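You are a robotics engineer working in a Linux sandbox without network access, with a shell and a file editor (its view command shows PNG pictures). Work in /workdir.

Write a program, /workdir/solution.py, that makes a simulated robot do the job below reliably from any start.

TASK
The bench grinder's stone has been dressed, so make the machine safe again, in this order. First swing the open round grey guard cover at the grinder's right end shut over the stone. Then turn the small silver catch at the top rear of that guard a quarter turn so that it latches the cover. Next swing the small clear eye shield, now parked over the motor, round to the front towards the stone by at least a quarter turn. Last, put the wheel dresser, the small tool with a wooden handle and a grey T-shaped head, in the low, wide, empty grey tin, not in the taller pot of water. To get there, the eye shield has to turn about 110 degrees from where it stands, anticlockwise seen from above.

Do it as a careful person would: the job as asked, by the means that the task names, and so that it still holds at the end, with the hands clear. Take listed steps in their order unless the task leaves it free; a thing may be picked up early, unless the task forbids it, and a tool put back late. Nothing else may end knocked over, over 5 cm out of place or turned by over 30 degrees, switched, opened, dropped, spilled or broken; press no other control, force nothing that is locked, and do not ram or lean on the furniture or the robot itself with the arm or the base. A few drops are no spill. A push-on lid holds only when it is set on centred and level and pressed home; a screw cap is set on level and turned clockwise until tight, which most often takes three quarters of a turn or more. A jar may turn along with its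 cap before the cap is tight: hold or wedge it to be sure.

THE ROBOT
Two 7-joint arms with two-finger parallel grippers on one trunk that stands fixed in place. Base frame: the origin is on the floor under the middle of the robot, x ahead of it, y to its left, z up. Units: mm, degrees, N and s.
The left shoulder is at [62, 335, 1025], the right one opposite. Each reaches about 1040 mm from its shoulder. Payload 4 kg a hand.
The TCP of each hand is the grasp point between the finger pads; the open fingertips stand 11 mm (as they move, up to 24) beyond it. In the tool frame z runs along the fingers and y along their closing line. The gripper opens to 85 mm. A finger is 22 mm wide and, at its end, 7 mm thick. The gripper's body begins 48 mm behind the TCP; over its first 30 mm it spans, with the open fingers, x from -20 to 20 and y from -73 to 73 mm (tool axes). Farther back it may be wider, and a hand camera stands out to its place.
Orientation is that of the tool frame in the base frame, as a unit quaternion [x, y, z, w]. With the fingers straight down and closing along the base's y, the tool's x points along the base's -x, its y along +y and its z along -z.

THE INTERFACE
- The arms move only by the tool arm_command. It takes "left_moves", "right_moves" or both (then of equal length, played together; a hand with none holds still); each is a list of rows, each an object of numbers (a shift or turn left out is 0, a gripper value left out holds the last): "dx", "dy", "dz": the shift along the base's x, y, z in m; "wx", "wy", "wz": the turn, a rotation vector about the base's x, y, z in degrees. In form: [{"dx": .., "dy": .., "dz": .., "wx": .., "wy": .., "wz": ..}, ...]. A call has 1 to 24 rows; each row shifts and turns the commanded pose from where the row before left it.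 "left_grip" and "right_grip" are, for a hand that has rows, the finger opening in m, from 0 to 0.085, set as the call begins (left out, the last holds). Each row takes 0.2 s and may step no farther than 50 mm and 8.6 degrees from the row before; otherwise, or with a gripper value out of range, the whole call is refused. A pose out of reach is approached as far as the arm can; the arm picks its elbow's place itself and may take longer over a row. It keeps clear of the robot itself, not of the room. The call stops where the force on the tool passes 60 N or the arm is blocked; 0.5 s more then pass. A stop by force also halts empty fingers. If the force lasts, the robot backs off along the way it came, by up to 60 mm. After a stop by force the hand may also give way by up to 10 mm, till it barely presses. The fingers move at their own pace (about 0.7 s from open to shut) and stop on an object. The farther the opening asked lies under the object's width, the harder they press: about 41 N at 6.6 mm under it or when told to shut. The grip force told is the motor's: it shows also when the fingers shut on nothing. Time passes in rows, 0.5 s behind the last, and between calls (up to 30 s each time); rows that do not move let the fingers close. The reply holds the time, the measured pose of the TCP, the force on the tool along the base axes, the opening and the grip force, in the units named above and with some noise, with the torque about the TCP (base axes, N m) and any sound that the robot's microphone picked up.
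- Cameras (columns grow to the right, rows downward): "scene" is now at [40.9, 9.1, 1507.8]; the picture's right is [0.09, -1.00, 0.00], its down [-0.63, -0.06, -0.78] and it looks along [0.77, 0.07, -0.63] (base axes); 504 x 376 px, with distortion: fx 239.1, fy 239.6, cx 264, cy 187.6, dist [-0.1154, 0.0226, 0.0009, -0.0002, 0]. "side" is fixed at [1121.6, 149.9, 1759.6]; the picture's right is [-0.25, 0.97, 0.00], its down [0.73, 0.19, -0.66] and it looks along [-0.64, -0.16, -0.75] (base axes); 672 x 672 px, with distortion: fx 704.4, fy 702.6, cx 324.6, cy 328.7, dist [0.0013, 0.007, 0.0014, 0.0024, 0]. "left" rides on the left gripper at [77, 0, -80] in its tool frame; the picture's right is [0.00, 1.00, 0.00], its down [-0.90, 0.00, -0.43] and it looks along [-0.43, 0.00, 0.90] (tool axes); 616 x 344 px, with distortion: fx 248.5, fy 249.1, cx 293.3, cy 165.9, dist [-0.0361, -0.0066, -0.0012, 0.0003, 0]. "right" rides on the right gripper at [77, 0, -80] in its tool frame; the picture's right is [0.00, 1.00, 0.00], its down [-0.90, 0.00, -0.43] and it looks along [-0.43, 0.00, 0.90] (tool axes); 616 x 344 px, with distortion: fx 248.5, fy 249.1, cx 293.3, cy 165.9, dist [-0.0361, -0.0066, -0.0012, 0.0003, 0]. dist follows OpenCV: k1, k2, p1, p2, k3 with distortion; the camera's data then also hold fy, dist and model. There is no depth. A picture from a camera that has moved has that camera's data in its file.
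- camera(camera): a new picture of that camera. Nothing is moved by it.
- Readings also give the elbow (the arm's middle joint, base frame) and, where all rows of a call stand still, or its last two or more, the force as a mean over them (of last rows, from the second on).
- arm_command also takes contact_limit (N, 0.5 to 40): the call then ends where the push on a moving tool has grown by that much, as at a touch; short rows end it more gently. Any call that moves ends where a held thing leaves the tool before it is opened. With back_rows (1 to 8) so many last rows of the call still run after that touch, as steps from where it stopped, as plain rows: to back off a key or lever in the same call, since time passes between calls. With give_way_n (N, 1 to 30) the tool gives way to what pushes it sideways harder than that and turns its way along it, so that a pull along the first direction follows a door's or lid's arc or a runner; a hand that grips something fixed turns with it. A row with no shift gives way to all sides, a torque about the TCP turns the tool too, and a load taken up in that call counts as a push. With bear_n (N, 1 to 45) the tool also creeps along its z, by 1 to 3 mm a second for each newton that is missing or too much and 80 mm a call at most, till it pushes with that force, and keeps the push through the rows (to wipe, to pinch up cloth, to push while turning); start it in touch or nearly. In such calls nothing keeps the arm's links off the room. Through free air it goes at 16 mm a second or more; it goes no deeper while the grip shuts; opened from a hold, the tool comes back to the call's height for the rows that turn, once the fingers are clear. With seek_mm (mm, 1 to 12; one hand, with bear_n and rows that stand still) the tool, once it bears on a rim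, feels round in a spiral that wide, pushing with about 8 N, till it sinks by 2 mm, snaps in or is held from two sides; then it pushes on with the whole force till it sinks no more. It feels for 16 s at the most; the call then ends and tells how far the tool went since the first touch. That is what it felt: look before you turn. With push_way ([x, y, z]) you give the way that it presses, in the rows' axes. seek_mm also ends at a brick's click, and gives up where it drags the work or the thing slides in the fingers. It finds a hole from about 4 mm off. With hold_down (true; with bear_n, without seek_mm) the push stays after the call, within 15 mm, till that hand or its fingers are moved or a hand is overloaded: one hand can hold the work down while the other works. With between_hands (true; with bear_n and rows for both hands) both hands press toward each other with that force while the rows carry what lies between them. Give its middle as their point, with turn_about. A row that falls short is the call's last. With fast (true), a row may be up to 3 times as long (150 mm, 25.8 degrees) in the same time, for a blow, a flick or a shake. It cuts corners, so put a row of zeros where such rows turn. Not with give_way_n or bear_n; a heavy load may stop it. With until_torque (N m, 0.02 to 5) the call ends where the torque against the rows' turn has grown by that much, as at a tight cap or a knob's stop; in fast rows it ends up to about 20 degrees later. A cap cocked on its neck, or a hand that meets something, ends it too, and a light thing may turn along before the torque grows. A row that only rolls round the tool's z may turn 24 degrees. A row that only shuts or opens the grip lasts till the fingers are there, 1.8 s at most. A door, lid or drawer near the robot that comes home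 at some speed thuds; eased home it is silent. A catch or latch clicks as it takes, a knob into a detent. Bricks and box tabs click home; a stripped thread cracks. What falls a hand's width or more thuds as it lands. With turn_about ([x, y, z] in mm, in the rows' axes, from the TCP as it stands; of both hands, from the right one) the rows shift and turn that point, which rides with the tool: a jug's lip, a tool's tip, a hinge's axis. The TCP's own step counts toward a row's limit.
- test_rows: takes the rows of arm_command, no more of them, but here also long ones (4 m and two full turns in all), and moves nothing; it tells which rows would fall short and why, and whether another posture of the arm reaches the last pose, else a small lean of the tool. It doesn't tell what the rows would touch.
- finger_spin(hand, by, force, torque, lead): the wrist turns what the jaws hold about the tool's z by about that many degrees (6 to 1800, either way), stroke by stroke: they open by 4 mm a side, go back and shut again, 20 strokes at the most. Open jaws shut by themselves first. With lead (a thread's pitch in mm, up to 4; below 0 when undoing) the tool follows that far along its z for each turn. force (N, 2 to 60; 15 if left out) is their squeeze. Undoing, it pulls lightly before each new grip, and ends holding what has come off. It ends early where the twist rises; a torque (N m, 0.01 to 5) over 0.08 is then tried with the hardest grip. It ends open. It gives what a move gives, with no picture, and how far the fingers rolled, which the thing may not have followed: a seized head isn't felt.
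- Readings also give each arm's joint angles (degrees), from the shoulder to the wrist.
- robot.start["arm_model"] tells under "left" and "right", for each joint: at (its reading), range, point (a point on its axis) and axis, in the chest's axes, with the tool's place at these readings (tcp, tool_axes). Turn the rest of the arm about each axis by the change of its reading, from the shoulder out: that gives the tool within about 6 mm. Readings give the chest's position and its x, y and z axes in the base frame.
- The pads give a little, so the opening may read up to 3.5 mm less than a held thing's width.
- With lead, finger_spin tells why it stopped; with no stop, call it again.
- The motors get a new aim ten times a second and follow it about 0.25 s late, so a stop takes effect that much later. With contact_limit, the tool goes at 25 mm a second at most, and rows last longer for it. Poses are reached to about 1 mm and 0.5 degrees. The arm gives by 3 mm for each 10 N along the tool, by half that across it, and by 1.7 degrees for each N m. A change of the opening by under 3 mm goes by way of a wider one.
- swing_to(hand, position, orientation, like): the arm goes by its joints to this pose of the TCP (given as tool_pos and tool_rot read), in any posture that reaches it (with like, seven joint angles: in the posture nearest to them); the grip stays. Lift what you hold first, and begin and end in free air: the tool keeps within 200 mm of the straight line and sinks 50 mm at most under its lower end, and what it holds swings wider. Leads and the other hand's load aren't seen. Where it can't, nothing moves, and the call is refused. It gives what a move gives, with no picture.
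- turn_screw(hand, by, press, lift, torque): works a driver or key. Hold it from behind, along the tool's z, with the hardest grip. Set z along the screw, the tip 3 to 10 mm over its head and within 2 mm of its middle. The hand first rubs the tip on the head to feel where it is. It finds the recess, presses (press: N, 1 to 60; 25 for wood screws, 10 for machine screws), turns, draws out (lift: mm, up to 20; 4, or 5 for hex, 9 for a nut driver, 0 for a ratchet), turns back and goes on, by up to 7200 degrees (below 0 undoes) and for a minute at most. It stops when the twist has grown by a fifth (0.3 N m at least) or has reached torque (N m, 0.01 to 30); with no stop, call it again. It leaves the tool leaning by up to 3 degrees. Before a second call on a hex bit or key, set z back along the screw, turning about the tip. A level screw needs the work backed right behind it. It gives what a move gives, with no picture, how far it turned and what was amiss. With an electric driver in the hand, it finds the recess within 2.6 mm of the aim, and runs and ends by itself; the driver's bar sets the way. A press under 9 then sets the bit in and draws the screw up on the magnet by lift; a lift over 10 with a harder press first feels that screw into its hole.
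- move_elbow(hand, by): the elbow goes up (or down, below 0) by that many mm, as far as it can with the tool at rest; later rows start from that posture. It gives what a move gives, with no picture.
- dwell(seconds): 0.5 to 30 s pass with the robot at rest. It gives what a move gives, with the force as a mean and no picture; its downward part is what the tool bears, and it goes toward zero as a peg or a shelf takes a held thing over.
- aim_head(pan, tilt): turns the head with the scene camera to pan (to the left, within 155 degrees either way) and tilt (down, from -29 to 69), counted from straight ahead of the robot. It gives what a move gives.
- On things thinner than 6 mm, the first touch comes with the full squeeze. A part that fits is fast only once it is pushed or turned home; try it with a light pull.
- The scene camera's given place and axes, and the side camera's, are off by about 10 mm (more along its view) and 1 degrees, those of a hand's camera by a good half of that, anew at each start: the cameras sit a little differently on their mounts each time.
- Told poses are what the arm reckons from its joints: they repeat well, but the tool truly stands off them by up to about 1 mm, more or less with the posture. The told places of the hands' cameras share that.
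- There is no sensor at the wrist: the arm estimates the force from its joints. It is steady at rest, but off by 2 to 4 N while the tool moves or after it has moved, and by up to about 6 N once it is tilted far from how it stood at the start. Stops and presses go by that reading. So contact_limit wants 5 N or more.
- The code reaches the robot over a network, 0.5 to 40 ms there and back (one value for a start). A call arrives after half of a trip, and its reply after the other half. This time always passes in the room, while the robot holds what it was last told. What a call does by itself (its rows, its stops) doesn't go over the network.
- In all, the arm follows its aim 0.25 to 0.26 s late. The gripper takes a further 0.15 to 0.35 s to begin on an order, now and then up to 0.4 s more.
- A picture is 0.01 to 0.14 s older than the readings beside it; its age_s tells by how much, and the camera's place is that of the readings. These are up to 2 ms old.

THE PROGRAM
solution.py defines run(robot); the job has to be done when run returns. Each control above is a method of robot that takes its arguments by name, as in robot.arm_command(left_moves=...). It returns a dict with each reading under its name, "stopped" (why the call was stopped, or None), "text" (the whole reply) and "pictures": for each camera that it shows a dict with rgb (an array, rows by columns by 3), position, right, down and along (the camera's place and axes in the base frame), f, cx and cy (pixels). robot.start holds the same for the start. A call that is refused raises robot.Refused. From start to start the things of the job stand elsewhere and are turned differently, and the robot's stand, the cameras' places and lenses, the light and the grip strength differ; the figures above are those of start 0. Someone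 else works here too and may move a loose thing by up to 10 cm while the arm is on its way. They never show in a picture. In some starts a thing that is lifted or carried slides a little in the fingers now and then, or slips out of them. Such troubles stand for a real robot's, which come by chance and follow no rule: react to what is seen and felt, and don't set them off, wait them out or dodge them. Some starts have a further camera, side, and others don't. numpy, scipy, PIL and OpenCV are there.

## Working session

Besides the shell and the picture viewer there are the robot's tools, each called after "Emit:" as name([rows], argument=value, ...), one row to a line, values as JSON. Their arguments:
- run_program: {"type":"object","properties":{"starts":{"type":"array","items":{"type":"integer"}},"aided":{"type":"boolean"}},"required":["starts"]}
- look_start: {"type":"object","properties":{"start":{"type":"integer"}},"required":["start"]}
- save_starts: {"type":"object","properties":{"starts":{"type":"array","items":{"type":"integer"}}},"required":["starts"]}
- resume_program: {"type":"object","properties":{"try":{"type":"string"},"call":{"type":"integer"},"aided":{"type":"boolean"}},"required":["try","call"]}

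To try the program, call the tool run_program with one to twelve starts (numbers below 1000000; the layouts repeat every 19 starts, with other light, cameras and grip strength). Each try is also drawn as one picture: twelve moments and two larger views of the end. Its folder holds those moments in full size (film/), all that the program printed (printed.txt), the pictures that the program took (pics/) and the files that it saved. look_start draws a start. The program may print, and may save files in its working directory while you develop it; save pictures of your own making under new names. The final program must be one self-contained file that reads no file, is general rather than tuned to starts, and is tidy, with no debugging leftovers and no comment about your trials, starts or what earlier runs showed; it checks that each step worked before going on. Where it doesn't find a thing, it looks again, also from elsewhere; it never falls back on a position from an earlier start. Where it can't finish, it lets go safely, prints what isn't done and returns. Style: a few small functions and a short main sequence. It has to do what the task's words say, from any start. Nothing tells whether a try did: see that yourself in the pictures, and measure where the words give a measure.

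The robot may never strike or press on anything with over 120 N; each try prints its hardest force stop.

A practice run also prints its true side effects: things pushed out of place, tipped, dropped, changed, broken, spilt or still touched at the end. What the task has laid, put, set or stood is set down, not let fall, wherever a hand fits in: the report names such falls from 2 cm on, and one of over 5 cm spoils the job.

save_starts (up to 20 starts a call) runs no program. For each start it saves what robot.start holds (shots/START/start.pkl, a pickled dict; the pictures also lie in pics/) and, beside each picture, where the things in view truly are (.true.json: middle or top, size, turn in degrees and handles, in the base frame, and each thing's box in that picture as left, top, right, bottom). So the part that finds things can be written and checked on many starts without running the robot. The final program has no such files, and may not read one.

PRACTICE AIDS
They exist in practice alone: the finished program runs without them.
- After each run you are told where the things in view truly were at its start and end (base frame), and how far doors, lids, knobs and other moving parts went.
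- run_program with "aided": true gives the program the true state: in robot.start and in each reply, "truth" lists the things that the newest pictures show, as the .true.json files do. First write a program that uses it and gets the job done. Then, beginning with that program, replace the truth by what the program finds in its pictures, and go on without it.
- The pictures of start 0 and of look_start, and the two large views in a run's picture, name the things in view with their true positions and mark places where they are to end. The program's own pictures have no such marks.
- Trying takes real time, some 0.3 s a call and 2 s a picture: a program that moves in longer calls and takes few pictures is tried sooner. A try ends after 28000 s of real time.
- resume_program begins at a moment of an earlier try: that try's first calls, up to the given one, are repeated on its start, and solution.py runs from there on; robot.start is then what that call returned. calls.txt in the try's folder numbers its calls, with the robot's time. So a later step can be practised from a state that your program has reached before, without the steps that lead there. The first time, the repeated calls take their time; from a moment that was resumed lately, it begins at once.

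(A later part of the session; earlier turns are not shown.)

```bash
cd /workdir && cat mkfinal.sh && sh mkfinal.sh && grep -nE "log\(|say\(|check\(|keep\(|DEV|open\(|truth|pickle|imwrite" solution.py; python -m pyflakes solution.py 2>/dev/null; wc -l solution.py
```

```text
cd /workdir; cat src/a_base.py src/b_hand.py src/c_eyes.py src/c_models.py src/d_steps.py | grep -v '# DEV$' > solution.py; python -c "import solution"; wc -l solution.py; awk 'length>120{print FILENAME": "FNR": "length}' solution.py
888 solution.py
357:        logs = np.log(cv2.GaussianBlur(picture["rgb"].astype(np.float32), (0, 0), 0.8) + 8)
888 solution.py
```

```bash
cd /workdir && sleep 1; sed -n 1,460p solution.py
```

```text
"""Make the bench grinder safe: shut the cover, latch it, swing the eye shield, lay the dresser in the tin.

The things are found by fitting their known shapes to the hand cameras' pictures. Units are mm and degrees, a frame is
a 4 x 4 matrix, and a path is a list of tool frames.
"""
import contextlib
import itertools

import cv2
import numpy as np
from scipy.optimize import least_squares
from scipy.spatial import cKDTree
from scipy.spatial.transform import Rotation

X, Y, Z = np.eye(3)
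SIDES = "right", "left"

# The grinder's frame lies where the spindle meets the shut cover, with x to the rear, y towards the motor and z up.
HINGE = np.array([94., 0, 0])
CATCH = np.array([58., 0, 83])
SHIELD_POST = np.array([-13., 63, 113])
BENCH = -115
CLEARING = np.array([30., -200, BENCH])  # the bench beside the guard, free once the cover is shut
TIN_RADIUS, TIN_HEIGHT = 60, 62
POT_RADIUS, POT_HEIGHT = 47, 100
HANDLE_RADIUS = 9

TIP = 24  # from the TCP to the shut fingertips
MARGIN = 6  # kept between the arm and obstacles
MOUNT_ERROR = 5, 5, 7, 0.6, 0.6, 0.6  # how far a hand's camera may be shifted and turned on its mount
RAY_ERROR = 1 / 800  # of the ray to a landmark, in radians


class Failed(Exception):
    """A step could not be done."""


def require(condition, trouble):
    if not condition:
        raise Failed(trouble)


# ---------------------------------------------------------------- Geometry

def unit(v):
    return np.asarray(v, float) / np.linalg.norm(v, axis=-1, keepdims=True)


def pose(at=(0, 0, 0), z=Z, x=X):
    """The frame at a point with this z axis, and its x axis as near to x as can be."""
    z = unit(z)
    y = unit(np.cross(z, x))
    return np.vstack([np.column_stack([np.cross(y, z), y, z, at]), [0, 0, 0, 1]])


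def turn(axis, degrees, about=(0, 0, 0)):
    frame = np.eye(4)
    frame[:3, :3] = Rotation.from_rotvec(np.multiply(axis, degrees), degrees=True).as_matrix()
    frame[:3, 3] = about - frame[:3, :3] @ about
    return frame


def nudge(change):
    """The frame of a shift and a rotation vector."""
    return pose(change[:3]) @ turn(change[3:], 1)


def apply(frame, points):
    return np.asarray(points, float) @ frame[:3, :3].T + frame[:3, 3]


def apply_each(frames, points):
    return points @ frames[:, :3, :3].transpose(0, 2, 1) + frames[:, None, :3, 3]


def difference(a, b):
    """The shift and the rotation vector that lead from frame a to frame b."""
    return b[:3, 3] - a[:3, 3], Rotation.from_matrix(b[:3, :3] @ a[:3, :3].T).as_rotvec(degrees=True)


def close(a, b, mm, degrees):
    return np.all(np.linalg.norm(difference(a, b), axis=1) < (mm, degrees))


def subdivide(path, mm, degrees):
    fine = [path[0]]
    for a, b in zip(path, path[1:]):
        shift, spin = difference(a, b)
        n = int(max(np.linalg.norm(shift) / mm, np.linalg.norm(spin) / degrees)) + 1
        fine += [pose(shift * k / n) @ turn(spin, k / n, a[:3, 3]) @ a for k in range(1, n + 1)]
    return fine


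def circle(radius, n=48):
    angles = np.arange(n) * 2 * np.pi / n
    return radius * np.c_[np.cos(angles), np.sin(angles), np.zeros(n)]


def grid(*axes):
    return np.stack(np.meshgrid(*axes), -1).reshape(-1, len(axes)).astype(float)


def spread(origin, xs, ys, zs=(0,), yaws=(0,)):
    """Frames at all these places and headings in the origin's frame."""
    places = grid(xs, ys, zs, yaws)
    frames = np.tile(np.eye(4), (len(places), 1, 1))
    frames[:, :3, :3] = Rotation.from_euler("z", places[:, 3:], degrees=True).as_matrix()
    frames[:, :3, 3] = places[:, :3]
    return origin @ frames


# ---------------------------------------------------------------- Moving

class Arm:
    """One arm's kinematics. A track is a list of its postures."""

    def __init__(self, start, side):
        model = start["arm_model"][side]
        chest = pose(start["chest position"], start["chest axes"][2], start["chest axes"][0])
        self.zero = np.array(model["at"])
        self.low, self.high = np.array(model["range"]).T
        self.points = apply(chest, model["point"])
        self.axes = unit(model["axis"]) @ chest[:3, :3].T
        self.tool = chest @ pose(model["tcp"], model["tool_axes"][2], model["tool_axes"][0])
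        self.shoulder, elbow, wrist = self.points[[1, 3, 5]]
        self.wrist = apply(np.linalg.inv(self.tool), wrist)
        self.length = np.linalg.norm(elbow - self.shoulder) + np.linalg.norm(wrist - elbow)

    def forward(self, angles):
        """The tool's frame, and the joints' points and axes."""
        turns = Rotation.from_rotvec(self.axes * (angles - self.zero)[:, None], degrees=True).as_matrix()
        frame, points, axes = np.eye(4), [], []
        for point, axis, rotation in zip(self.points, self.axes, turns):
            points.append(apply(frame, point))
            axes.append(frame[:3, :3] @ axis)
            frame[:3, :3] = frame[:3, :3] @ rotation
            frame[:3, 3] = points[-1] - frame[:3, :3] @ point
        return frame @ self.tool, np.array(points), np.array(axes)

    def inverse(self, goal, angles, free=1):
        """Joint angles near the given ones that reach goal (limits aside), or None."""
        for _ in range(40):
            tool, points, axes = self.forward(angles)
            shift, spin = difference(tool, goal)
            error = np.r_[shift / 300, np.radians(spin)]
            if np.linalg.norm(error) < 2e-3:
                return angles
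            jacobian = np.c_[np.cross(axes, tool[:3, 3] - points) / 300, axes].T * free
            step = np.degrees(jacobian.T @ np.linalg.solve(jacobian @ jacobian.T + 1e-3 * np.eye(6), error))
            angles = angles + step * min(1, 25 / abs(step).max())
            angles[3] = max(angles[3], 5)
        return None

    def spans(self, goal, spare=5):
        return np.linalg.norm(apply(goal, self.wrist) - self.shoulder) < self.length - spare

    def follow(self, path, angles):
        """The track along the path from this posture on, or None."""
        track = [angles]
        for goal in subdivide(path, 80, 20)[1:]:
            track.append(None if track[-1] is None else self.inverse(goal, track[-1]))
        return None if track[-1] is None else np.array(track)

    def tracks(self, path):
        """The tracks along the path, elbow up, that keep inside the joints' ranges."""
        out = apply(path[0], self.wrist) - self.shoulder
        heading = np.degrees(np.arctan2(out[1], out[0])) * self.axes[0, 2]
        for swivel in (0, -30, 30, -60, 60):
            seed = np.array([heading, 20, swivel, 70, 0, 60, 0])
            track = self.follow(path, self.inverse(path[0], seed, free=np.arange(7) != 2))
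            if track is not None:
                wrist_flipped = track * [1, 1, 1, 1, 1, -1, 1] + [0, 0, 0, 0, 180, 0, 180]
                for option in (track, wrist_flipped):
                    option = option - 360 * np.round(option[0] / 360)
                    if np.all((option > self.low + 4) & (option < self.high - 4)):
                        yield option

    def overhead(self, goal, height):
        """The frame raised to this height, mainly by lifting the arm about its shoulder, so that it stays in reach."""
        if goal[2, 3] >= height:
            return goal
        out = goal[:3, 3] - self.shoulder
        sines = np.minimum(np.array([out[2], height - self.shoulder[2]]) / np.linalg.norm(out), 1)
        lifted = turn(unit(np.cross(out, Z)), min(30, np.degrees(np.ptp(np.arcsin(sines)))), self.shoulder) @ goal
        return pose((height - lifted[2, 3]) * Z) @ lifted

    def descent(self, goal, *heights):
        """A path down to goal from these heights over it, plumb if the arm is long enough."""
        if self.spans(pose(heights[0] * Z) @ goal, 20):
            return [pose(height * Z) @ goal for height in (*heights, 0)]
        return [self.overhead(goal, goal[2, 3] + height) for height in (*heights, 0)]


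def gripper_balls(tool):
    """Balls (x, y, z, radius) that enclose the fingers, the gripper's body and its camera."""
    finger = (18, 12, 11), (28, -12, 14), (38, -42, 18), (42, -68, 20)
    balls = np.array([(0, sign * y, z, radius) for sign in (-1, 1) for y, z, radius in finger]
                     + [(0, 0, -62, 22), (77, 0, -90, 30), (60, -25, -160, 28), (60, 25, -160, 28)])
    return np.c_[apply(tool, balls[:, :3]), balls[:, 3]]


def keep_off(balls, pillars):
    """Whether the balls stay clear of pillars (x, y, top) that stand on the bench."""
    offset = balls[:, None, :3] - pillars
    offset[..., 2] = np.maximum(offset[..., 2], 0)
    return np.all(np.linalg.norm(offset, axis=2) - balls[:, 3:] > MARGIN)


class Hand:
    """One hand's moves. Between jobs it travels at the height at which the hands start."""

    def __init__(self, robot, side, eyes):
        self.robot, self.side, self.eyes, self.reply = robot, side, eyes, robot.start
        self.arm = Arm(robot.start, side)
        self.aim = self.tool
        self.height = min(robot.start[f"{s}_tool_pos"][2] for s in SIDES)
        self.other, self.parked, self.pillars = None, False, np.empty((0, 3))

    def read(self, name):
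        return np.array(self.reply[f"{self.side}_{name}"])

    @property
    def tool(self):
        axes = Rotation.from_quat(self.read("tool_rot")).as_matrix()
        return pose(self.read("tool_pos"), axes[:, 2], axes[:, 0])

    def rows(self, path):
        steps = [np.concatenate(difference(a, b)) / [1000, 1000, 1000, 1, 1, 1] for a, b in zip(path, path[1:])]
        return {f"{self.side}_moves": [dict(zip(("dx", "dy", "dz", "wx", "wy", "wz"), s.tolist())) for s in steps]}

    def feel(self, *path, mm=40, degrees=8, **options):
        """Follow the path in straight lines, and tell whether a touch ended it."""
        fine = subdivide([self.aim, *path], mm, degrees)
        for first in range(0, len(fine) - 1, 24):
            self.reply = self.robot.arm_command(**self.rows(fine[first:first + 25]), **options)
            if self.reply["stopped"]:
                self.aim = self.tool
                return True
        self.aim = self.tool if "out of reach" in self.reply["text"] else path[-1]
        return False

    def require_no_knock(self):
        stop = self.reply["stopped"]
        require(not stop or "left the tool" in stop, f"the {self.side} arm met something on its way")

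    def move(self, *path, **options):
        """Follow the path through free air. A lost load stops the robot, but not the move."""
        if self.feel(*path, **options):
            self.require_no_knock()
            self.move(path[-1], **options)

    def grip(self, width):
        self.reply = self.robot.arm_command(**{f"{self.side}_moves": [{}], f"{self.side}_grip": width / 1000})
        return self.read("gripper_width")

    def look(self, *path):
        """A picture from the path's end."""
        if path:
            self.move(*path)
        return self.eyes.look(self.side, self.read("gripper_width"))

    def clear(self, angles, fingers=True):
        """Whether the arm in this posture, with or without its fingers, keeps off the known obstacles."""
        tool, points, _ = self.arm.forward(angles)
        links = np.linspace(points[[1, 3, 5]], [points[3], points[5], apply(tool, -115 * Z)], 10).reshape(-1, 3)
        balls = np.c_[links, np.tile([55, 55, 45], 10)]
        return keep_off(np.r_[balls, gripper_balls(tool)] if fingers else balls, self.pillars)

    def tracks(self, path, fingers=True):
        """The clear tracks that come down on the path from travelling height and follow it."""
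        if all(map(self.arm.spans, path)) and (not fingers or keep_off(gripper_balls(path[-1]), self.pillars)):
            for track in self.arm.tracks([self.arm.overhead(path[0], self.height), *path]):
                if all(self.clear(angles, fingers) for angles in track):
                    yield track

    def has_room(self, path):
        return next(self.tracks(path), None) is not None

    def can_follow(self, path):
        return "would fall short" not in self.robot.test_rows(**self.rows([self.aim, *path]))["text"]

    def can_go_on(self, path):
        """Whether the arm can follow the path from where it stands, and keeps clear."""
        track = self.arm.follow([self.aim, *path], self.read("joint angles"))
        return track is not None and all(map(self.clear, track)) and self.can_follow(path)

    def rise(self):
        if self.aim[2, 3] < self.height - 5:
            self.move(self.arm.overhead(self.aim, self.height))

    def swing(self, angles, stages=4):
        """Go into this posture at travelling height, in stages if need be, and tell whether the tool got there."""
        self.rise()
        goal = self.arm.overhead(self.arm.forward(angles)[0], self.height)
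        try:
            self.reply = self.robot.swing_to(hand=self.side, position=goal[:3, 3].tolist(), like=angles.tolist(),
                                             orientation=Rotation.from_matrix(goal[:3, :3]).as_quat().tolist())
            self.aim = self.tool if self.reply["stopped"] else goal
            self.require_no_knock()
        except self.robot.Refused:
            if stages == 1:
                self.move(goal)
            else:
                for stage in np.linspace(self.read("joint angles"), angles, stages + 1)[1:]:
                    self.swing(stage, 1)
        return close(self.tool, goal, 10, 5)

    def travel(self, path, fingers=True):
        """Go high over the path's beginning, in a posture that can follow all of it; tell whether there is one."""
        now = self.read("joint angles")
        tracks = sorted(self.tracks(path, fingers), key=lambda t: np.linalg.norm(t[0] - now) + 2 * abs(t[0, 2]))
        for track in tracks[:3]:
            self.other.park()
            self.parked = False
            if self.swing(track[0]) and self.can_follow(path):
                return True
        return False

    def park(self):
        out = np.sign(self.arm.shoulder[1])
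        aside = pose((*(self.arm.shoulder[:2] + (250, 280 * out)), self.height), -Z, (1, out, 0))
        self.parked = self.parked or any(self.swing(track[0]) for track in self.arm.tracks([aside]))
        require(self.parked, f"the {self.side} arm cannot get out of the way")


def reach(hands, paths, what):
    """Bring a hand over the first of these paths along the grinder that one of them can follow."""
    for hand, path in itertools.product(hands, paths):
        if hand.travel(path, fingers=False):
            return hand, path
    raise Failed(f"{what} is out of reach")


def nearest(hands, point):
    return min(hands, key=lambda hand: np.linalg.norm(hand.arm.shoulder - point))


# ---------------------------------------------------------------- Seeing

CAMERA = pose((77, 0, -80), (-0.43, 0, 0.9), Y)


def viewpoint(eye, target, up=Z):
    """The tool frame whose camera looks from eye at target."""
    along = np.subtract(target, eye)
    return pose(eye, along, np.cross(along, up)) @ np.linalg.inv(CAMERA)


class View:
    """A hand camera's picture. Its colours are the logarithms of lightness, red over green and green over blue."""

    def __init__(self, reply, side, opening, mounts):
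        picture = self.picture = reply["pictures"][side]
        self.side, self.mounts = side, mounts
        self.told = pose(picture["position"], picture["along"], picture["right"])
        self.lens = np.array([[picture["f"], 0, picture["cx"]], [0, picture["fy"], picture["cy"]], [0, 0, 1]])
        logs = np.log(cv2.GaussianBlur(picture["rgb"].astype(np.float32), (0, 0), 0.8) + 8)
        self.colours = logs @ np.float32([[1 / 3, 1, 0], [1 / 3, -1, 1], [1 / 3, 0, -1]])
        self.free = self.beside_fingers(opening)
        self.colours[self.free == 0] = np.nan

    def beside_fingers(self, opening):
        """The mask of the pixels that the fingers leave free."""
        mask = np.ones(self.colours.shape[:2], np.uint8)
        half, tip = opening / 2, TIP - opening / 7
        pad = (half, tip), (half + 9, tip), (half + 16, -20), (half, -20)
        link = (half, tip - 33), (half + 20, tip - 33), (55 + half / 2, -55), (0.8 * half, -55)
        for sign, part in itertools.product((-1, 1), (pad, link)):
            finger = [(x, sign * y, z) for x in (-12, 12) for y, z in part]
            corners = self.project(apply(self.told @ np.linalg.inv(CAMERA), finger))
            cv2.fillConvexPoly(mask, cv2.convexHull(corners.astype(np.int32)), 0)
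        return mask

    @property
    def frame(self):
        return self.told @ self.mounts[self.side]

    def project(self, points):
        local = apply(np.linalg.inv(self.frame), points)
        xy = local[..., :2] / np.maximum(local[..., 2:], 1e-3)
        k1, k2, p1, p2, k3 = self.picture["dist"]
        r = np.minimum(np.sum(xy ** 2, axis=-1, keepdims=True), 4)
        bent = xy * (1 + r * (k1 + r * (k2 + r * k3)) + 2 * np.clip(xy, -2, 2) @ [[p2], [p1]]) + r * (p2, p1)
        return bent * np.diag(self.lens)[:2] + self.lens[:2, 2]

    def sample(self, pixels):
        """The colours at a table of pixels; NaN outside the picture and on the fingers."""
        return cv2.remap(self.colours, np.clip(pixels, -9, 9999).astype(np.float32), None, cv2.INTER_LINEAR,
                         borderValue=(np.nan,) * 3)

    def features(self):
        """Rays in the camera's frame to the picture's landmarks, and their descriptors; None if it is bare."""
        sift = cv2.SIFT_create(contrastThreshold=0.02, enable_precise_upscale=True)
        keys, descriptors = sift.detectAndCompute(cv2.cvtColor(self.picture["rgb"], cv2.COLOR_RGB2GRAY), self.free)
        if len(keys) < 2:
            return None
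        flat = cv2.undistortPoints(np.array([[key.pt] for key in keys]), self.lens, np.array(self.picture["dist"]))
        return unit(np.c_[flat[:, 0], np.ones(len(flat))]), descriptors


class Eyes:
    """The hands' cameras. Landmarks seen from several places tell how they truly sit on their mounts."""

    def __init__(self, robot):
        self.robot, self.mounts = robot, {side: np.eye(4) for side in SIDES}
        self.seen, self.matches, self.errors, self.landmarks = [], [], np.zeros(12), np.empty((0, 3))
        self.remember(View(robot.start, side, robot.start[f"{side}_gripper_width"], self.mounts) for side in SIDES)

    def look(self, side, opening):
        return View(self.robot.camera(camera=side), side, opening, self.mounts)

    def remember(self, views):
        """Match each view's landmarks with those seen from elsewhere."""
        for view in views:
            features = view.features()
            if features is None:
                continue
            rays, descriptors = features
            for k, (earlier, its_rays, its_descriptors) in enumerate(self.seen):
                if np.linalg.norm(difference(earlier.told, view.told)[0]) > 30:
                    self.matches += [((len(self.seen), k), (rays[a.queryIdx], its_rays[a.trainIdx]))
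                                     for a, b in cv2.BFMatcher().knnMatch(descriptors, its_descriptors, k=2)
                                     if a.distance < 0.75 * b.distance]
            self.seen.append((view, rays, descriptors))

    def learn(self, views):
        if len(self.seen) <= 12:
            self.remember(views)
            if self.matches:
                self.calibrate(*map(np.array, zip(*self.matches)))

    def calibrate(self, pairs, rays):
        """Correct the mounts so that the rays to each landmark meet, and note where they do."""
        def intersect(errors):
            self.mounts.update(zip(SIDES, map(nudge, errors.reshape(2, 6) * MOUNT_ERROR)))
            frames = np.array([view.frame for view, _, _ in self.seen])[pairs]
            a, b = np.einsum("nkij,nkj->kni", frames[..., :3, :3], rays)
            base, normal = frames[:, 1, :3, 3] - frames[:, 0, :3, 3], np.cross(a, b)
            misses = np.sum(base * normal, 1) / np.linalg.norm(np.c_[np.cross(base, a), np.cross(base, b)], axis=1)
            parallax = np.linalg.norm(normal, axis=1)
            depth = np.sum(np.cross(base, b) * normal, 1) / parallax ** 2
            return misses / RAY_ERROR, frames[:, 0, :3, 3] + depth[:, None] * a, (parallax > 0.12) & (depth > 100)

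        for gate in (50, 14, 5, 2.5):
            good = abs(intersect(self.errors)[0]) < gate
            self.errors = least_squares(lambda errors: np.r_[intersect(errors)[0][good], errors], self.errors,
                                        loss="soft_l1", f_scale=gate / 4).x
        _, points, sharp = intersect(self.errors)
        points = np.unique(points[good & sharp].round(), axis=0)
        self.landmarks = points[cKDTree(points).query(points, 4)[0][:, 3] < 25]


# A matcher takes a view and frames of a thing, and gives for each frame the match (up to 1) and the share in view.

def pattern(points, hues):
    """The matcher of a thing with these hues at these points."""
    def match(view, frames):
        seen = view.sample(view.project(apply_each(frames, points)))[..., 1:]
        shown = ~np.isnan(seen)
        a, b = (np.where(shown, c, 0) for c in (seen, hues))
```

```bash
cd /workdir && sed -n 460,888p solution.py
```

```text
        a, b = (np.where(shown, c, 0) for c in (seen, hues))
        a, b = (shown * (c - c.sum(1, keepdims=True) / (shown.sum(1, keepdims=True) + 1e-9)) for c in (a, b))
        return 2 * np.sum(a * b, (1, 2)) / np.sum(a * a + b * b + 1e-9, (1, 2)), shown.mean((1, 2))
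    return match


def outline(*lines):
    """The matcher of a thing with edges along these lines of points."""
    starts, ends = np.concatenate([line[:-1] for line in lines]), np.concatenate([line[1:] for line in lines])

    def match(view, frames):
        a, b = view.project(apply_each(frames, starts)), view.project(apply_each(frames, ends))
        along = 1.5 * unit(b - a + 1e-9)
        across, along = (np.square(view.sample((a + b) / 2 + step) - view.sample((a + b) / 2 - step)) @ [1, 4, 4]
                         for step in (along[..., ::-1] * [1, -1], along))
        shown = ~np.isnan(across + along)
        return np.nansum((across - along) / (across + along + 0.007), 1) / (shown.sum(1) + 1e-9), shown.mean(1)
    return match


def within(values, low, high):
    """1 between the bounds and 0 outside, with soft edges."""
    return np.clip(0.5 + np.minimum(values - low, high - values) / 5, 0, 1)


def label_pattern(radii, n):
    """The yellow paper ring on the stone's face, in the grinder's frame."""
    points = np.concatenate([circle(radius, n) for radius in radii])
    return pattern(points[:, [0, 2, 1]] + 13.5 * Y, np.outer(within(np.repeat(radii, n), 24, 39), (0.22, 0.45)))


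def dresser_pattern(xs, ys):
    """Handle, brass ferrule, shank and head (from, to, half width, hue) along the dresser's x axis."""
    parts = ((-71, 14, HANDLE_RADIUS, (0.14, 0.15)), (14, 23, 7, (0.04, 0.3)),
             (23, 59, 4, (-0.04, -0.08)), (59, 71, 18, (-0.11, -0.08)))
    x, y = grid(xs, ys).T
    z = sum(within(x, a, b) * np.sqrt(np.maximum(r * r - y * y, 0)) for a, b, r, _ in parts)
    return pattern(np.c_[x, y, z], sum(np.outer(within(x, a, b) * within(y, -r, r), hue) for a, b, r, hue in parts))


ROUGH_LABEL, LABEL = label_pattern((12, 32, 52), 10), label_pattern(np.arange(32, 50, 2), 48)
ROUGH_DRESSER = dresser_pattern((-85, -60, -35, -10, 17, 40, 63, 67), (-25, -14, 0, 14, 25))
DRESSER = dresser_pattern(np.r_[-84:12:5, 12:50:3, 50:80:1.5], range(-21, 22, 3))
TIN = outline(circle(TIN_RADIUS + 0.5) + TIN_HEIGHT * Z, circle(TIN_RADIUS - 6) + 4 * Z)
POT = outline(circle(POT_RADIUS) + POT_HEIGHT * Z)
SHIELD_CORNERS = (-20.6, 20, 8), (-20.6, 51, 8), (21, 62, -8), (36.6, 51.7, -12), (19.8, -8, -7)
SHIELD = outline(*(np.linspace(a, b, 12) for a, b in zip(SHIELD_CORNERS, SHIELD_CORNERS[1:])))

# The ways in which a fit may move a thing, out of its own x, y, z, roll, pitch and yaw.
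LEANING, UPRIGHT, LYING, SLIDING = (0, 1, 2, 4, 5), (0, 1, 2, 5), (0, 1, 5), (0, 1)


def rate(views, match, frames, share=1):
    """How well the views show the thing in each frame, up to 1; less if they show under that share of it."""
    batches = np.array_split(np.array(frames), len(frames) // 2000 + 1)
    scores, shares = np.concatenate([[match(view, batch) for view in views] for batch in batches], 2).swapaxes(0, 1)
    return np.sum(scores * shares, 0) / np.maximum(shares.sum(0), share)


def locate(views, match, frames, freedoms, share=1):
    """The best of the frames, refined, and its rating."""
    require(views, "no viewpoint is in reach")
    best = frames[np.argmax(rate(views, match, frames, share))]
    moves = grid(*[(0, -1, 1) if k in freedoms else (0,) for k in range(6)])
    for size in (4, 2, 1, 0.5, 0.25):
        steps = np.array([nudge(size * move) for move in moves])
        for _ in range(8):
            scores = rate(views, match, best @ steps, share)
            best = best @ steps[np.argmax(scores)]
            if np.argmax(scores) == 0:
                break
    return best, scores.max()


def look_from(hands, choices):
    """For each list of tool frames, a picture from the first one in reach."""
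    views = []
    for frames in choices:
        for hand, frame in itertools.product(hands, frames):
            if hand.travel([frame]):
                views.append(hand.look(frame))
                break
    hands[0].eyes.learn(views)
    return views


def look_down(hands, spot):
    """Two pictures of a spot on the bench from travelling height, as steep as can be; none if it is out of reach."""
    hand = nearest(hands, spot - 150 * Y)
    ahead = unit((spot - hand.arm.shoulder) * [1, 1, 0])
    for back, heading in itertools.product(range(60, 500, 60), (0, 90, -90, 180)):
        eye, up = np.r_[spot[:2], hand.height + 60] - back * ahead, apply(turn(Z, heading), ahead)
        path = [viewpoint(eye + aside * np.cross(ahead, Z), spot, up) for aside in (-50, 50)]
        if hand.travel(path):
            hand.grip(85)
            views = [hand.look(frame) for frame in path]
            hand.eyes.learn(views)
            return views
    return []


def search(hands, grinder, spots):
    """Look down on these parts of the bench in turn; give the pictures and a frame in the part's middle."""
    for x, y in spots:
        middle = grinder @ pose((x, y, BENCH))
        views = look_down(hands, middle[:3, 3])
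        if views:
            yield views, middle


# ---------------------------------------------------------------- The grinder

def label_views(grinder, bearing, elevations):
    for elevation in np.radians(elevations):
        away = max(300, 190 / np.sin(elevation)) * np.array([0, -np.cos(elevation), np.sin(elevation)])
        yield grinder @ pose((0, 10, 20)) @ turn(Z, bearing) @ viewpoint(away, (0, 0, 0))


def find_grinder(hands):
    """Spot the stone's label anywhere in front of the robot, looking from the right; measure it from three sides."""
    anywhere = spread(np.eye(4), range(250, 850, 8), range(-500, 650, 8), (920, 980, 1040), (-45, 0, 45))
    sides = (-40, (50, 40, 60, 30)), (-15, (62, 55, 47, 40, 30)), (8, (38, 30, 45, 55, 24))
    for lookouts in (((420, -150), (330, -480)), ((400, 100), (480, -330), (400, -720))):
        views = look_from(hands, [[viewpoint((x, y, hands[0].height + 100), (620, y + 330, 900))] for x, y in lookouts])
        require(views, "no viewpoint is in reach")
        grinder, score = max((locate([view], ROUGH_LABEL, anywhere, UPRIGHT) for view in views), key=lambda fit: fit[1])
        if score > 0.65:
            grinder, _ = locate(views, ROUGH_LABEL, [grinder], UPRIGHT)
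            views = look_from(hands, [label_views(grinder, *side) for side in sides])
            grinder, _ = locate(views, ROUGH_LABEL, spread(grinder, *[range(-42, 43, 7)] * 3), UPRIGHT)
            grinder, score = locate(views, LABEL, [grinder], UPRIGHT, share=2)
            if score > 0.65:
                return grinder
    raise Failed("the grinder's open stone is not to be seen")


def note_obstacles(hands, grinder, *pillars):
    body = grid(range(-105, 110, 30), range(-20, 340, 30), [92])
    shields = grid((-75, -45, -15), (25, 55, 85, 255, 285), [145])
    for hand in hands:
        hand.pillars = np.concatenate([apply(grinder, np.r_[body, shields]), *pillars])


def cover_paths(grinder):
    tips = [apply(turn(Z, angle, HINGE), (-32, -14, 45)) for angle in (97, *range(85, -1, -5))]
    tips = [tips[0] + (0, -25, 70), *tips, (-32, 5, 45), (-32, -45, 65)]
    for tilt in (30, 45, 20, 10, 0, 60):
        yield [grinder @ pose(tip) @ turn(X, -tilt) @ pose(z=Y, x=Z) @ pose(-TIP * Z) for tip in tips]


def shut_cover(hands, grinder):
    """Push the cover round its hinge with the shut fingers till it bears on the guard."""
    hand, (*arc, home, away) = reach(hands, cover_paths(grinder), "the cover")
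    hand.grip(0)
    hand.move(*arc)
    touched = hand.feel(home, mm=1, contact_limit=8)
    gap = -apply(np.linalg.inv(grinder) @ hand.tool, (11, 0, TIP))[1]
    hand.move(away)
    require(touched and gap < 5, "the cover does not bear on the guard")


def catch_paths(grinder):
    for flip in (180, 0):
        hold = grinder @ pose(CATCH - (TIP + 8) * Y, Y, np.cross(CATCH, Y)) @ turn(Z, flip)
        turned = hold @ turn(Z, 92)
        yield [hold @ pose(-25 * Z), hold, turned, turned @ pose(-30 * Z)]


def latch_catch(hands, grinder):
    """Pinch the catch's wing and turn it; it has gone along if it still lies flat between the pads."""
    hand, (before, hold, turned, _) = reach(hands, catch_paths(grinder), "the catch")
    hand.grip(20)
    hand.move(before)
    if not hand.feel(hold, contact_limit=8) and 1 < hand.grip(0) < 5:
        hand.feel(turned, degrees=6, give_way_n=6)
    width, angle = hand.read("gripper_width"), np.linalg.norm(difference(hold, hand.tool)[1])
    hand.grip(20)
    hand.move(hand.aim @ pose(-30 * Z))
    require(1 < width < 5 and angle > 85, "the catch has not made its quarter turn")


def shield_paths(grinder):
    tips = [apply(turn(Z, angle, SHIELD_POST), (31, 100, 88)) for angle in range(-10, 111, 10)]
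    tips = [tips[0] + 60 * Z, *tips, tips[-2], tips[-2] + 60 * Z, (-110, 70, 170)]
    for tilt in (15, 0, 30):
        yield [grinder @ pose(tip) @ turn(Y, -tilt) @ pose(z=-Z) @ pose(-TIP * Z) for tip in tips]


def swing_shield(hands, grinder):
    """Lower the shut fingers behind the shield, draw them round its post, and measure its angle from above."""
    hand, (over, behind, *arc, back, up, lookout) = reach(hands, shield_paths(grinder), "the eye shield")
    hand.grip(0)
    hand.move(over)
    blocked = hand.feel(behind, contact_limit=8) or hand.feel(*arc, back, contact_limit=15)
    view = hand.look(pose(60 * Z) @ hand.aim if blocked else up, lookout)
    any_angle = spread(grinder @ pose(SHIELD_POST), range(-4, 5, 2), range(-4, 5, 2), yaws=range(130))
    shield, score = locate([view], SHIELD, any_angle, LYING)
    require(score > 0.5 and difference(grinder, shield)[1][2] > 102, "the eye shield has not swung far enough")


# ---------------------------------------------------------------- The dresser

def pillars_round(tin, views, places, landmarks):
    """Obstacles: the tin's rim, the rims of pots beside it, and the landmarks near it that stand high."""
    beside = places[np.linalg.norm((places - tin)[:, :2, 3], axis=1) > TIN_RADIUS + POT_RADIUS - 10]
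    pots = apply_each(beside[rate(views, POT, beside) > 0.5], circle(POT_RADIUS + 5, 24) + (POT_HEIGHT + 5) * Z)
    away = np.linalg.norm(landmarks[:, :2] - tin[:2, 3], axis=1)
    high = landmarks[(landmarks[:, 2] > tin[2, 3] + 50) & (away > TIN_RADIUS + 10) & (away < 550)]
    return apply(tin, circle(TIN_RADIUS) + TIN_HEIGHT * Z), *pots, high


def find_tin(hands, grinder):
    """The tin's frame and the pictures that show it. What stands round it is noted."""
    for views, middle in search(hands, grinder, ((300, -160), (200, -300), (400, -100), (300, -550))):
        around = spread(middle, range(-240, 241, 3), range(-270, 271, 3))
        tin, score = locate(views, TIN, around, SLIDING)
        if score > 0.54:
            note_obstacles(hands, grinder, *pillars_round(tin, views, around, hands[0].eyes.landmarks))
            return tin, views
    raise Failed("the tin is not to be seen")


def find_dresser(hands, grinder):
    for views, middle in search(hands, grinder, ((50, -380), (280, -220), (80, -650), (350, -500), (400, -50))):
        around = spread(middle, range(-240, 241, 8), range(-360, 361, 8), [HANDLE_RADIUS], range(0, 360, 12))
        guesses = around[np.argsort(rate(views, ROUGH_DRESSER, around))[-100:]]
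        one_way = locate(views, DRESSER, guesses, LYING)
        other_way = locate(views, DRESSER, [one_way[0] @ turn(Z, 180, -25 * X)], LYING)
        dresser, score = max(one_way, other_way, key=lambda fit: fit[1])
        if score > 0.74:
            return dresser
    raise Failed("the dresser is not to be seen")


def lies_in(tin, views):
    """Whether the views show the dresser leaning in the tin, with either end down."""
    level = spread(tin, range(-24, 25, 8), range(-24, 25, 8), [0.75 * TIN_HEIGHT], range(0, 360, 10))
    sloping = np.concatenate([level @ turn(Y, slope) for slope in (30, -38)])
    dresser, score = locate(views, DRESSER, sloping, LEANING)
    x, y, z = difference(tin, dresser)[0]
    return score > 0.68 and np.hypot(x, y) < TIN_RADIUS - 15 and z < TIN_HEIGHT


def leaning(out, roll):
    """The dresser in the tin's frame, with its head on the floor this far out and its handle on the rim opposite."""
    head = np.array([out, 0, 11 + 15 * abs(np.sin(np.radians(roll)))])
    across, up = out + TIN_RADIUS, TIN_HEIGHT - head[2]
    slope = np.degrees(np.arctan2(up, across) + np.arcsin(HANDLE_RADIUS / np.hypot(across, up)))
    return pose(head) @ turn(Y, slope) @ turn(X, roll) @ pose(-71 * X)


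def tin_rests(tin):
    """Frames in which the dresser can be left in the tin, each with its cost."""
    return [((44 - out) / 5 + (roll / 12) ** 2, tin @ turn(Z, heading) @ leaning(out, roll))
            for heading, out, roll in grid(range(0, 360, 15), (44, 28, 12), (0, -15, 15, -30, 30))]


def bench_rests(spot, taker):
    """Frames in which the dresser can be left on a spot of the bench for a hand to take, each with its cost."""
    towards = pose(spot + HANDLE_RADIUS * Z, Z, taker.arm.shoulder - spot)
    return [(abs(angle) / 15, towards @ turn(Z, angle)) for angle in range(-90, 91, 15)]


def grasps():
    """Tool frames in the dresser's frame that keep the fingertips off the bench, each with its cost."""
    for flip, pitch, roll in itertools.product((-1, 1), range(-30, 31, 10), (0, -8, 8)):
        beyond = HANDLE_RADIUS - 2 - 11 * abs(np.sin(np.radians(pitch))) - 18 * abs(np.sin(np.radians(roll)))
        if beyond > 1:
            grasp = pose(-8 * X) @ turn(X, roll) @ turn(Y, pitch) @ pose(z=-Z, x=flip * X) @ pose((beyond - TIP) * Z)
            yield (pitch / 15) ** 2 + abs(roll) / 4 + 3 * (flip > 0), grasp


def releases(hand, grasp, rests):
    """The tool frames in reach that put the dresser into a rest, by cost; fingers down and camera up are best."""
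    tools = [(cost, rest @ grasp) for cost, rest in rests]
    return sorted(((cost + 3 * (tool[2, 2] - tool[2, 0]), tool) for cost, tool in tools if hand.arm.spans(tool, 10)),
                  key=lambda option: option[0])


def ways_to_take(hands, dresser, rests):
    """The hands and grasps that can pick the dresser up and lay it in one of the rests, the best first."""
    options = [(cost + more + 0.5 * hand.parked, hand, k, grasp, release)
               for hand in hands for k, (cost, grasp) in enumerate(grasps()) if hand.arm.spans(dresser @ grasp)
               for more, release in releases(hand, grasp, rests)]
    usable = {}
    for _, hand, k, grasp, release in sorted(options, key=lambda option: option[0]):
        if (hand, k) not in usable:
            usable[hand, k] = hand.has_room(hand.arm.descent(dresser @ grasp, 100))
        if usable[hand, k] and hand.has_room(hand.arm.descent(release, 110, 65)):
            usable[hand, k] = False
            yield hand, grasp


def holds(hand):
    return 10 < hand.read("gripper_width") < 24 and hand.read("grasp_force") > 5


def close_in(hand, dresser, grasp):
    """Lower the open fingers round the handle, making sure twice on the way that it is still there."""
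    hand.grip(85)
    view = hand.look(hand.arm.descent(dresser @ grasp, 100)[0])
    seen, score = locate([view], DRESSER, [dresser], LYING, share=0.6)
    require(score > 0.6 and close(seen, dresser, 15, 8), "the dresser is not where it was seen")
    tool = seen @ grasp
    hand.grip(40)
    again, score = locate([hand.look(pose(25 * Z) @ tool)], DRESSER, [seen], LYING, share=0.4)
    require(score > 0.55 and close(again, seen, 8, 8), "the dresser is not where it was seen")
    if hand.feel(tool, contact_limit=7):
        require(hand.tool[2, 3] < tool[2, 3] + 6, "something lies under the fingers")
        hand.move(pose(3 * Z) @ hand.tool)


def lift(hand, grasp):
    """Grip the handle and lift it; give the grasp as it has turned out."""
    hand.grip(0)
    if not holds(hand):
        hand.grip(40)
    view = hand.look(pose(25 * Z) @ hand.aim, hand.arm.descent(hand.aim, 100)[0])
    require(holds(hand), "the dresser has not come up with the fingers")
    held, score = locate([view], DRESSER, [hand.tool @ np.linalg.inv(grasp)], SLIDING, share=0.3)
    along = (np.linalg.inv(held) @ hand.tool)[0, 3] - grasp[0, 3]
    return pose(along * X) @ grasp if score > 0.5 else grasp


def bring(hand, path, clearing):
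    """Take the dresser to the path's beginning, low and over free bench if possible; tell whether there is a way."""
    over = path[0]
    midway = pose(clearing + (POT_HEIGHT + 75) * Z, -Z, over[:3, 0])
    raised = hand.arm.overhead(hand.aim, midway[2, 3])
    if hand.can_go_on([raised, midway, *path]):
        hand.move(raised)
        hand.move(midway, over)
    elif hand.travel(path):
        hand.move(over)
    else:
        return False
    return True


def lay_down(hand, grasp, rests, clearing, tin=None):
    """Lower the dresser into the best rest till it touches, and let go; with a tin, only if that is seen round it."""
    paths = (hand.arm.descent(release, 110, 65) for _, release in releases(hand, grasp, rests))
    path = next((path for path in paths if hand.has_room(path) and bring(hand, path, clearing)), None)
    require(path, "the place for the dresser is out of reach")
    over, near, release = path
    if holds(hand) and not hand.feel(near, mm=15):
        hand.feel(release, pose(-6 * Z) @ release, mm=4, contact_limit=7)
    require(holds(hand), "the dresser has slipped out of the fingers")
    require(hand.tool[2, 3] < release[2, 3] + 20, "the dresser has come down on something else")
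    if tin is not None:
        nearby = spread(tin, range(-12, 13, 2), range(-12, 13, 2))
        _, score = locate([hand.look()], TIN, nearby, SLIDING, share=0.2)
        require(score > 0.42, "the tin is not where it was seen")
    hand.grip(36)
    hand.move(hand.aim @ pose(-22 * Z), over, mm=20)


def carry(hands, dresser, rests, clearing, tin=None):
    """Move the dresser to one of the rests, or else put it back; tell whether a hand can do that at all."""
    for hand, grasp in ways_to_take(hands, dresser, rests):
        if hand.travel(hand.arm.descent(dresser @ grasp, 100)):
            close_in(hand, dresser, grasp)
            try:
                grasp = lift(hand, grasp)
                lay_down(hand, grasp, rests, clearing, tin)
            finally:
                if holds(hand):
                    lay_down(hand, grasp, [(0, dresser)], clearing)
            return True
    return False


def stow_dresser(hands, grinder):
    """Lay the dresser in the tin, by way of the bench if the hand that reaches it does not reach the tin."""
    tin, views = find_tin(hands, grinder)
    if lies_in(tin, views):
        return
    dresser, clearing = find_dresser(hands, grinder), apply(grinder, CLEARING)
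    if not carry(hands, dresser, tin_rests(tin), clearing, tin):
        halfway = bench_rests(clearing, nearest(hands, tin[:3, 3]))
        require(carry(hands, dresser, halfway, clearing), "the dresser is out of reach")
        require(carry(hands, find_dresser(hands, grinder), tin_rests(tin), clearing, tin), "the tin is out of reach")
    require(lies_in(tin, look_down(hands, tin[:3, 3])), "the dresser is not seen in the tin")


# ---------------------------------------------------------------- The job

STEPS = (("shut the guard cover", shut_cover, 3),
         ("latch the catch", latch_catch, 3),
         ("swing the eye shield", swing_shield, 3),
         ("put the dresser in the tin", stow_dresser, 10))


def withdraw(hand):
    """Set down whatever the hand still holds, and lift the hand clear."""
    with contextlib.suppress(Failed, hand.robot.Refused):
        if holds(hand):
            hand.feel(pose(-400 * Z) @ hand.aim, contact_limit=7)
            hand.grip(40)
        hand.rise()


def persist(step, attempts, hands, *arguments):
    """Try a step till it works or the attempts are used up. Each attempt ends with the hands empty and clear."""
    for attempts_left in reversed(range(attempts)):
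        try:
            return step(hands, *arguments)
        except Failed as trouble:
            if not attempts_left:
                raise
            print(f"Trying again: {trouble}.")
        finally:
            for hand in hands:
                withdraw(hand)


def run(robot):
    eyes = Eyes(robot)
    hands = [Hand(robot, side, eyes) for side in SIDES]
    hands[1].other, hands[0].other = hands
    left_to_do = [name for name, _, _ in STEPS]
    try:
        grinder = persist(find_grinder, 2, hands)
        note_obstacles(hands, grinder)
        for name, step, attempts in STEPS:
            persist(step, attempts, hands, grinder)
            left_to_do.remove(name)
    except (Failed, robot.Refused) as trouble:
        print(f"Stopped: {trouble}. Not done: {', '.join(left_to_do)}.")
```

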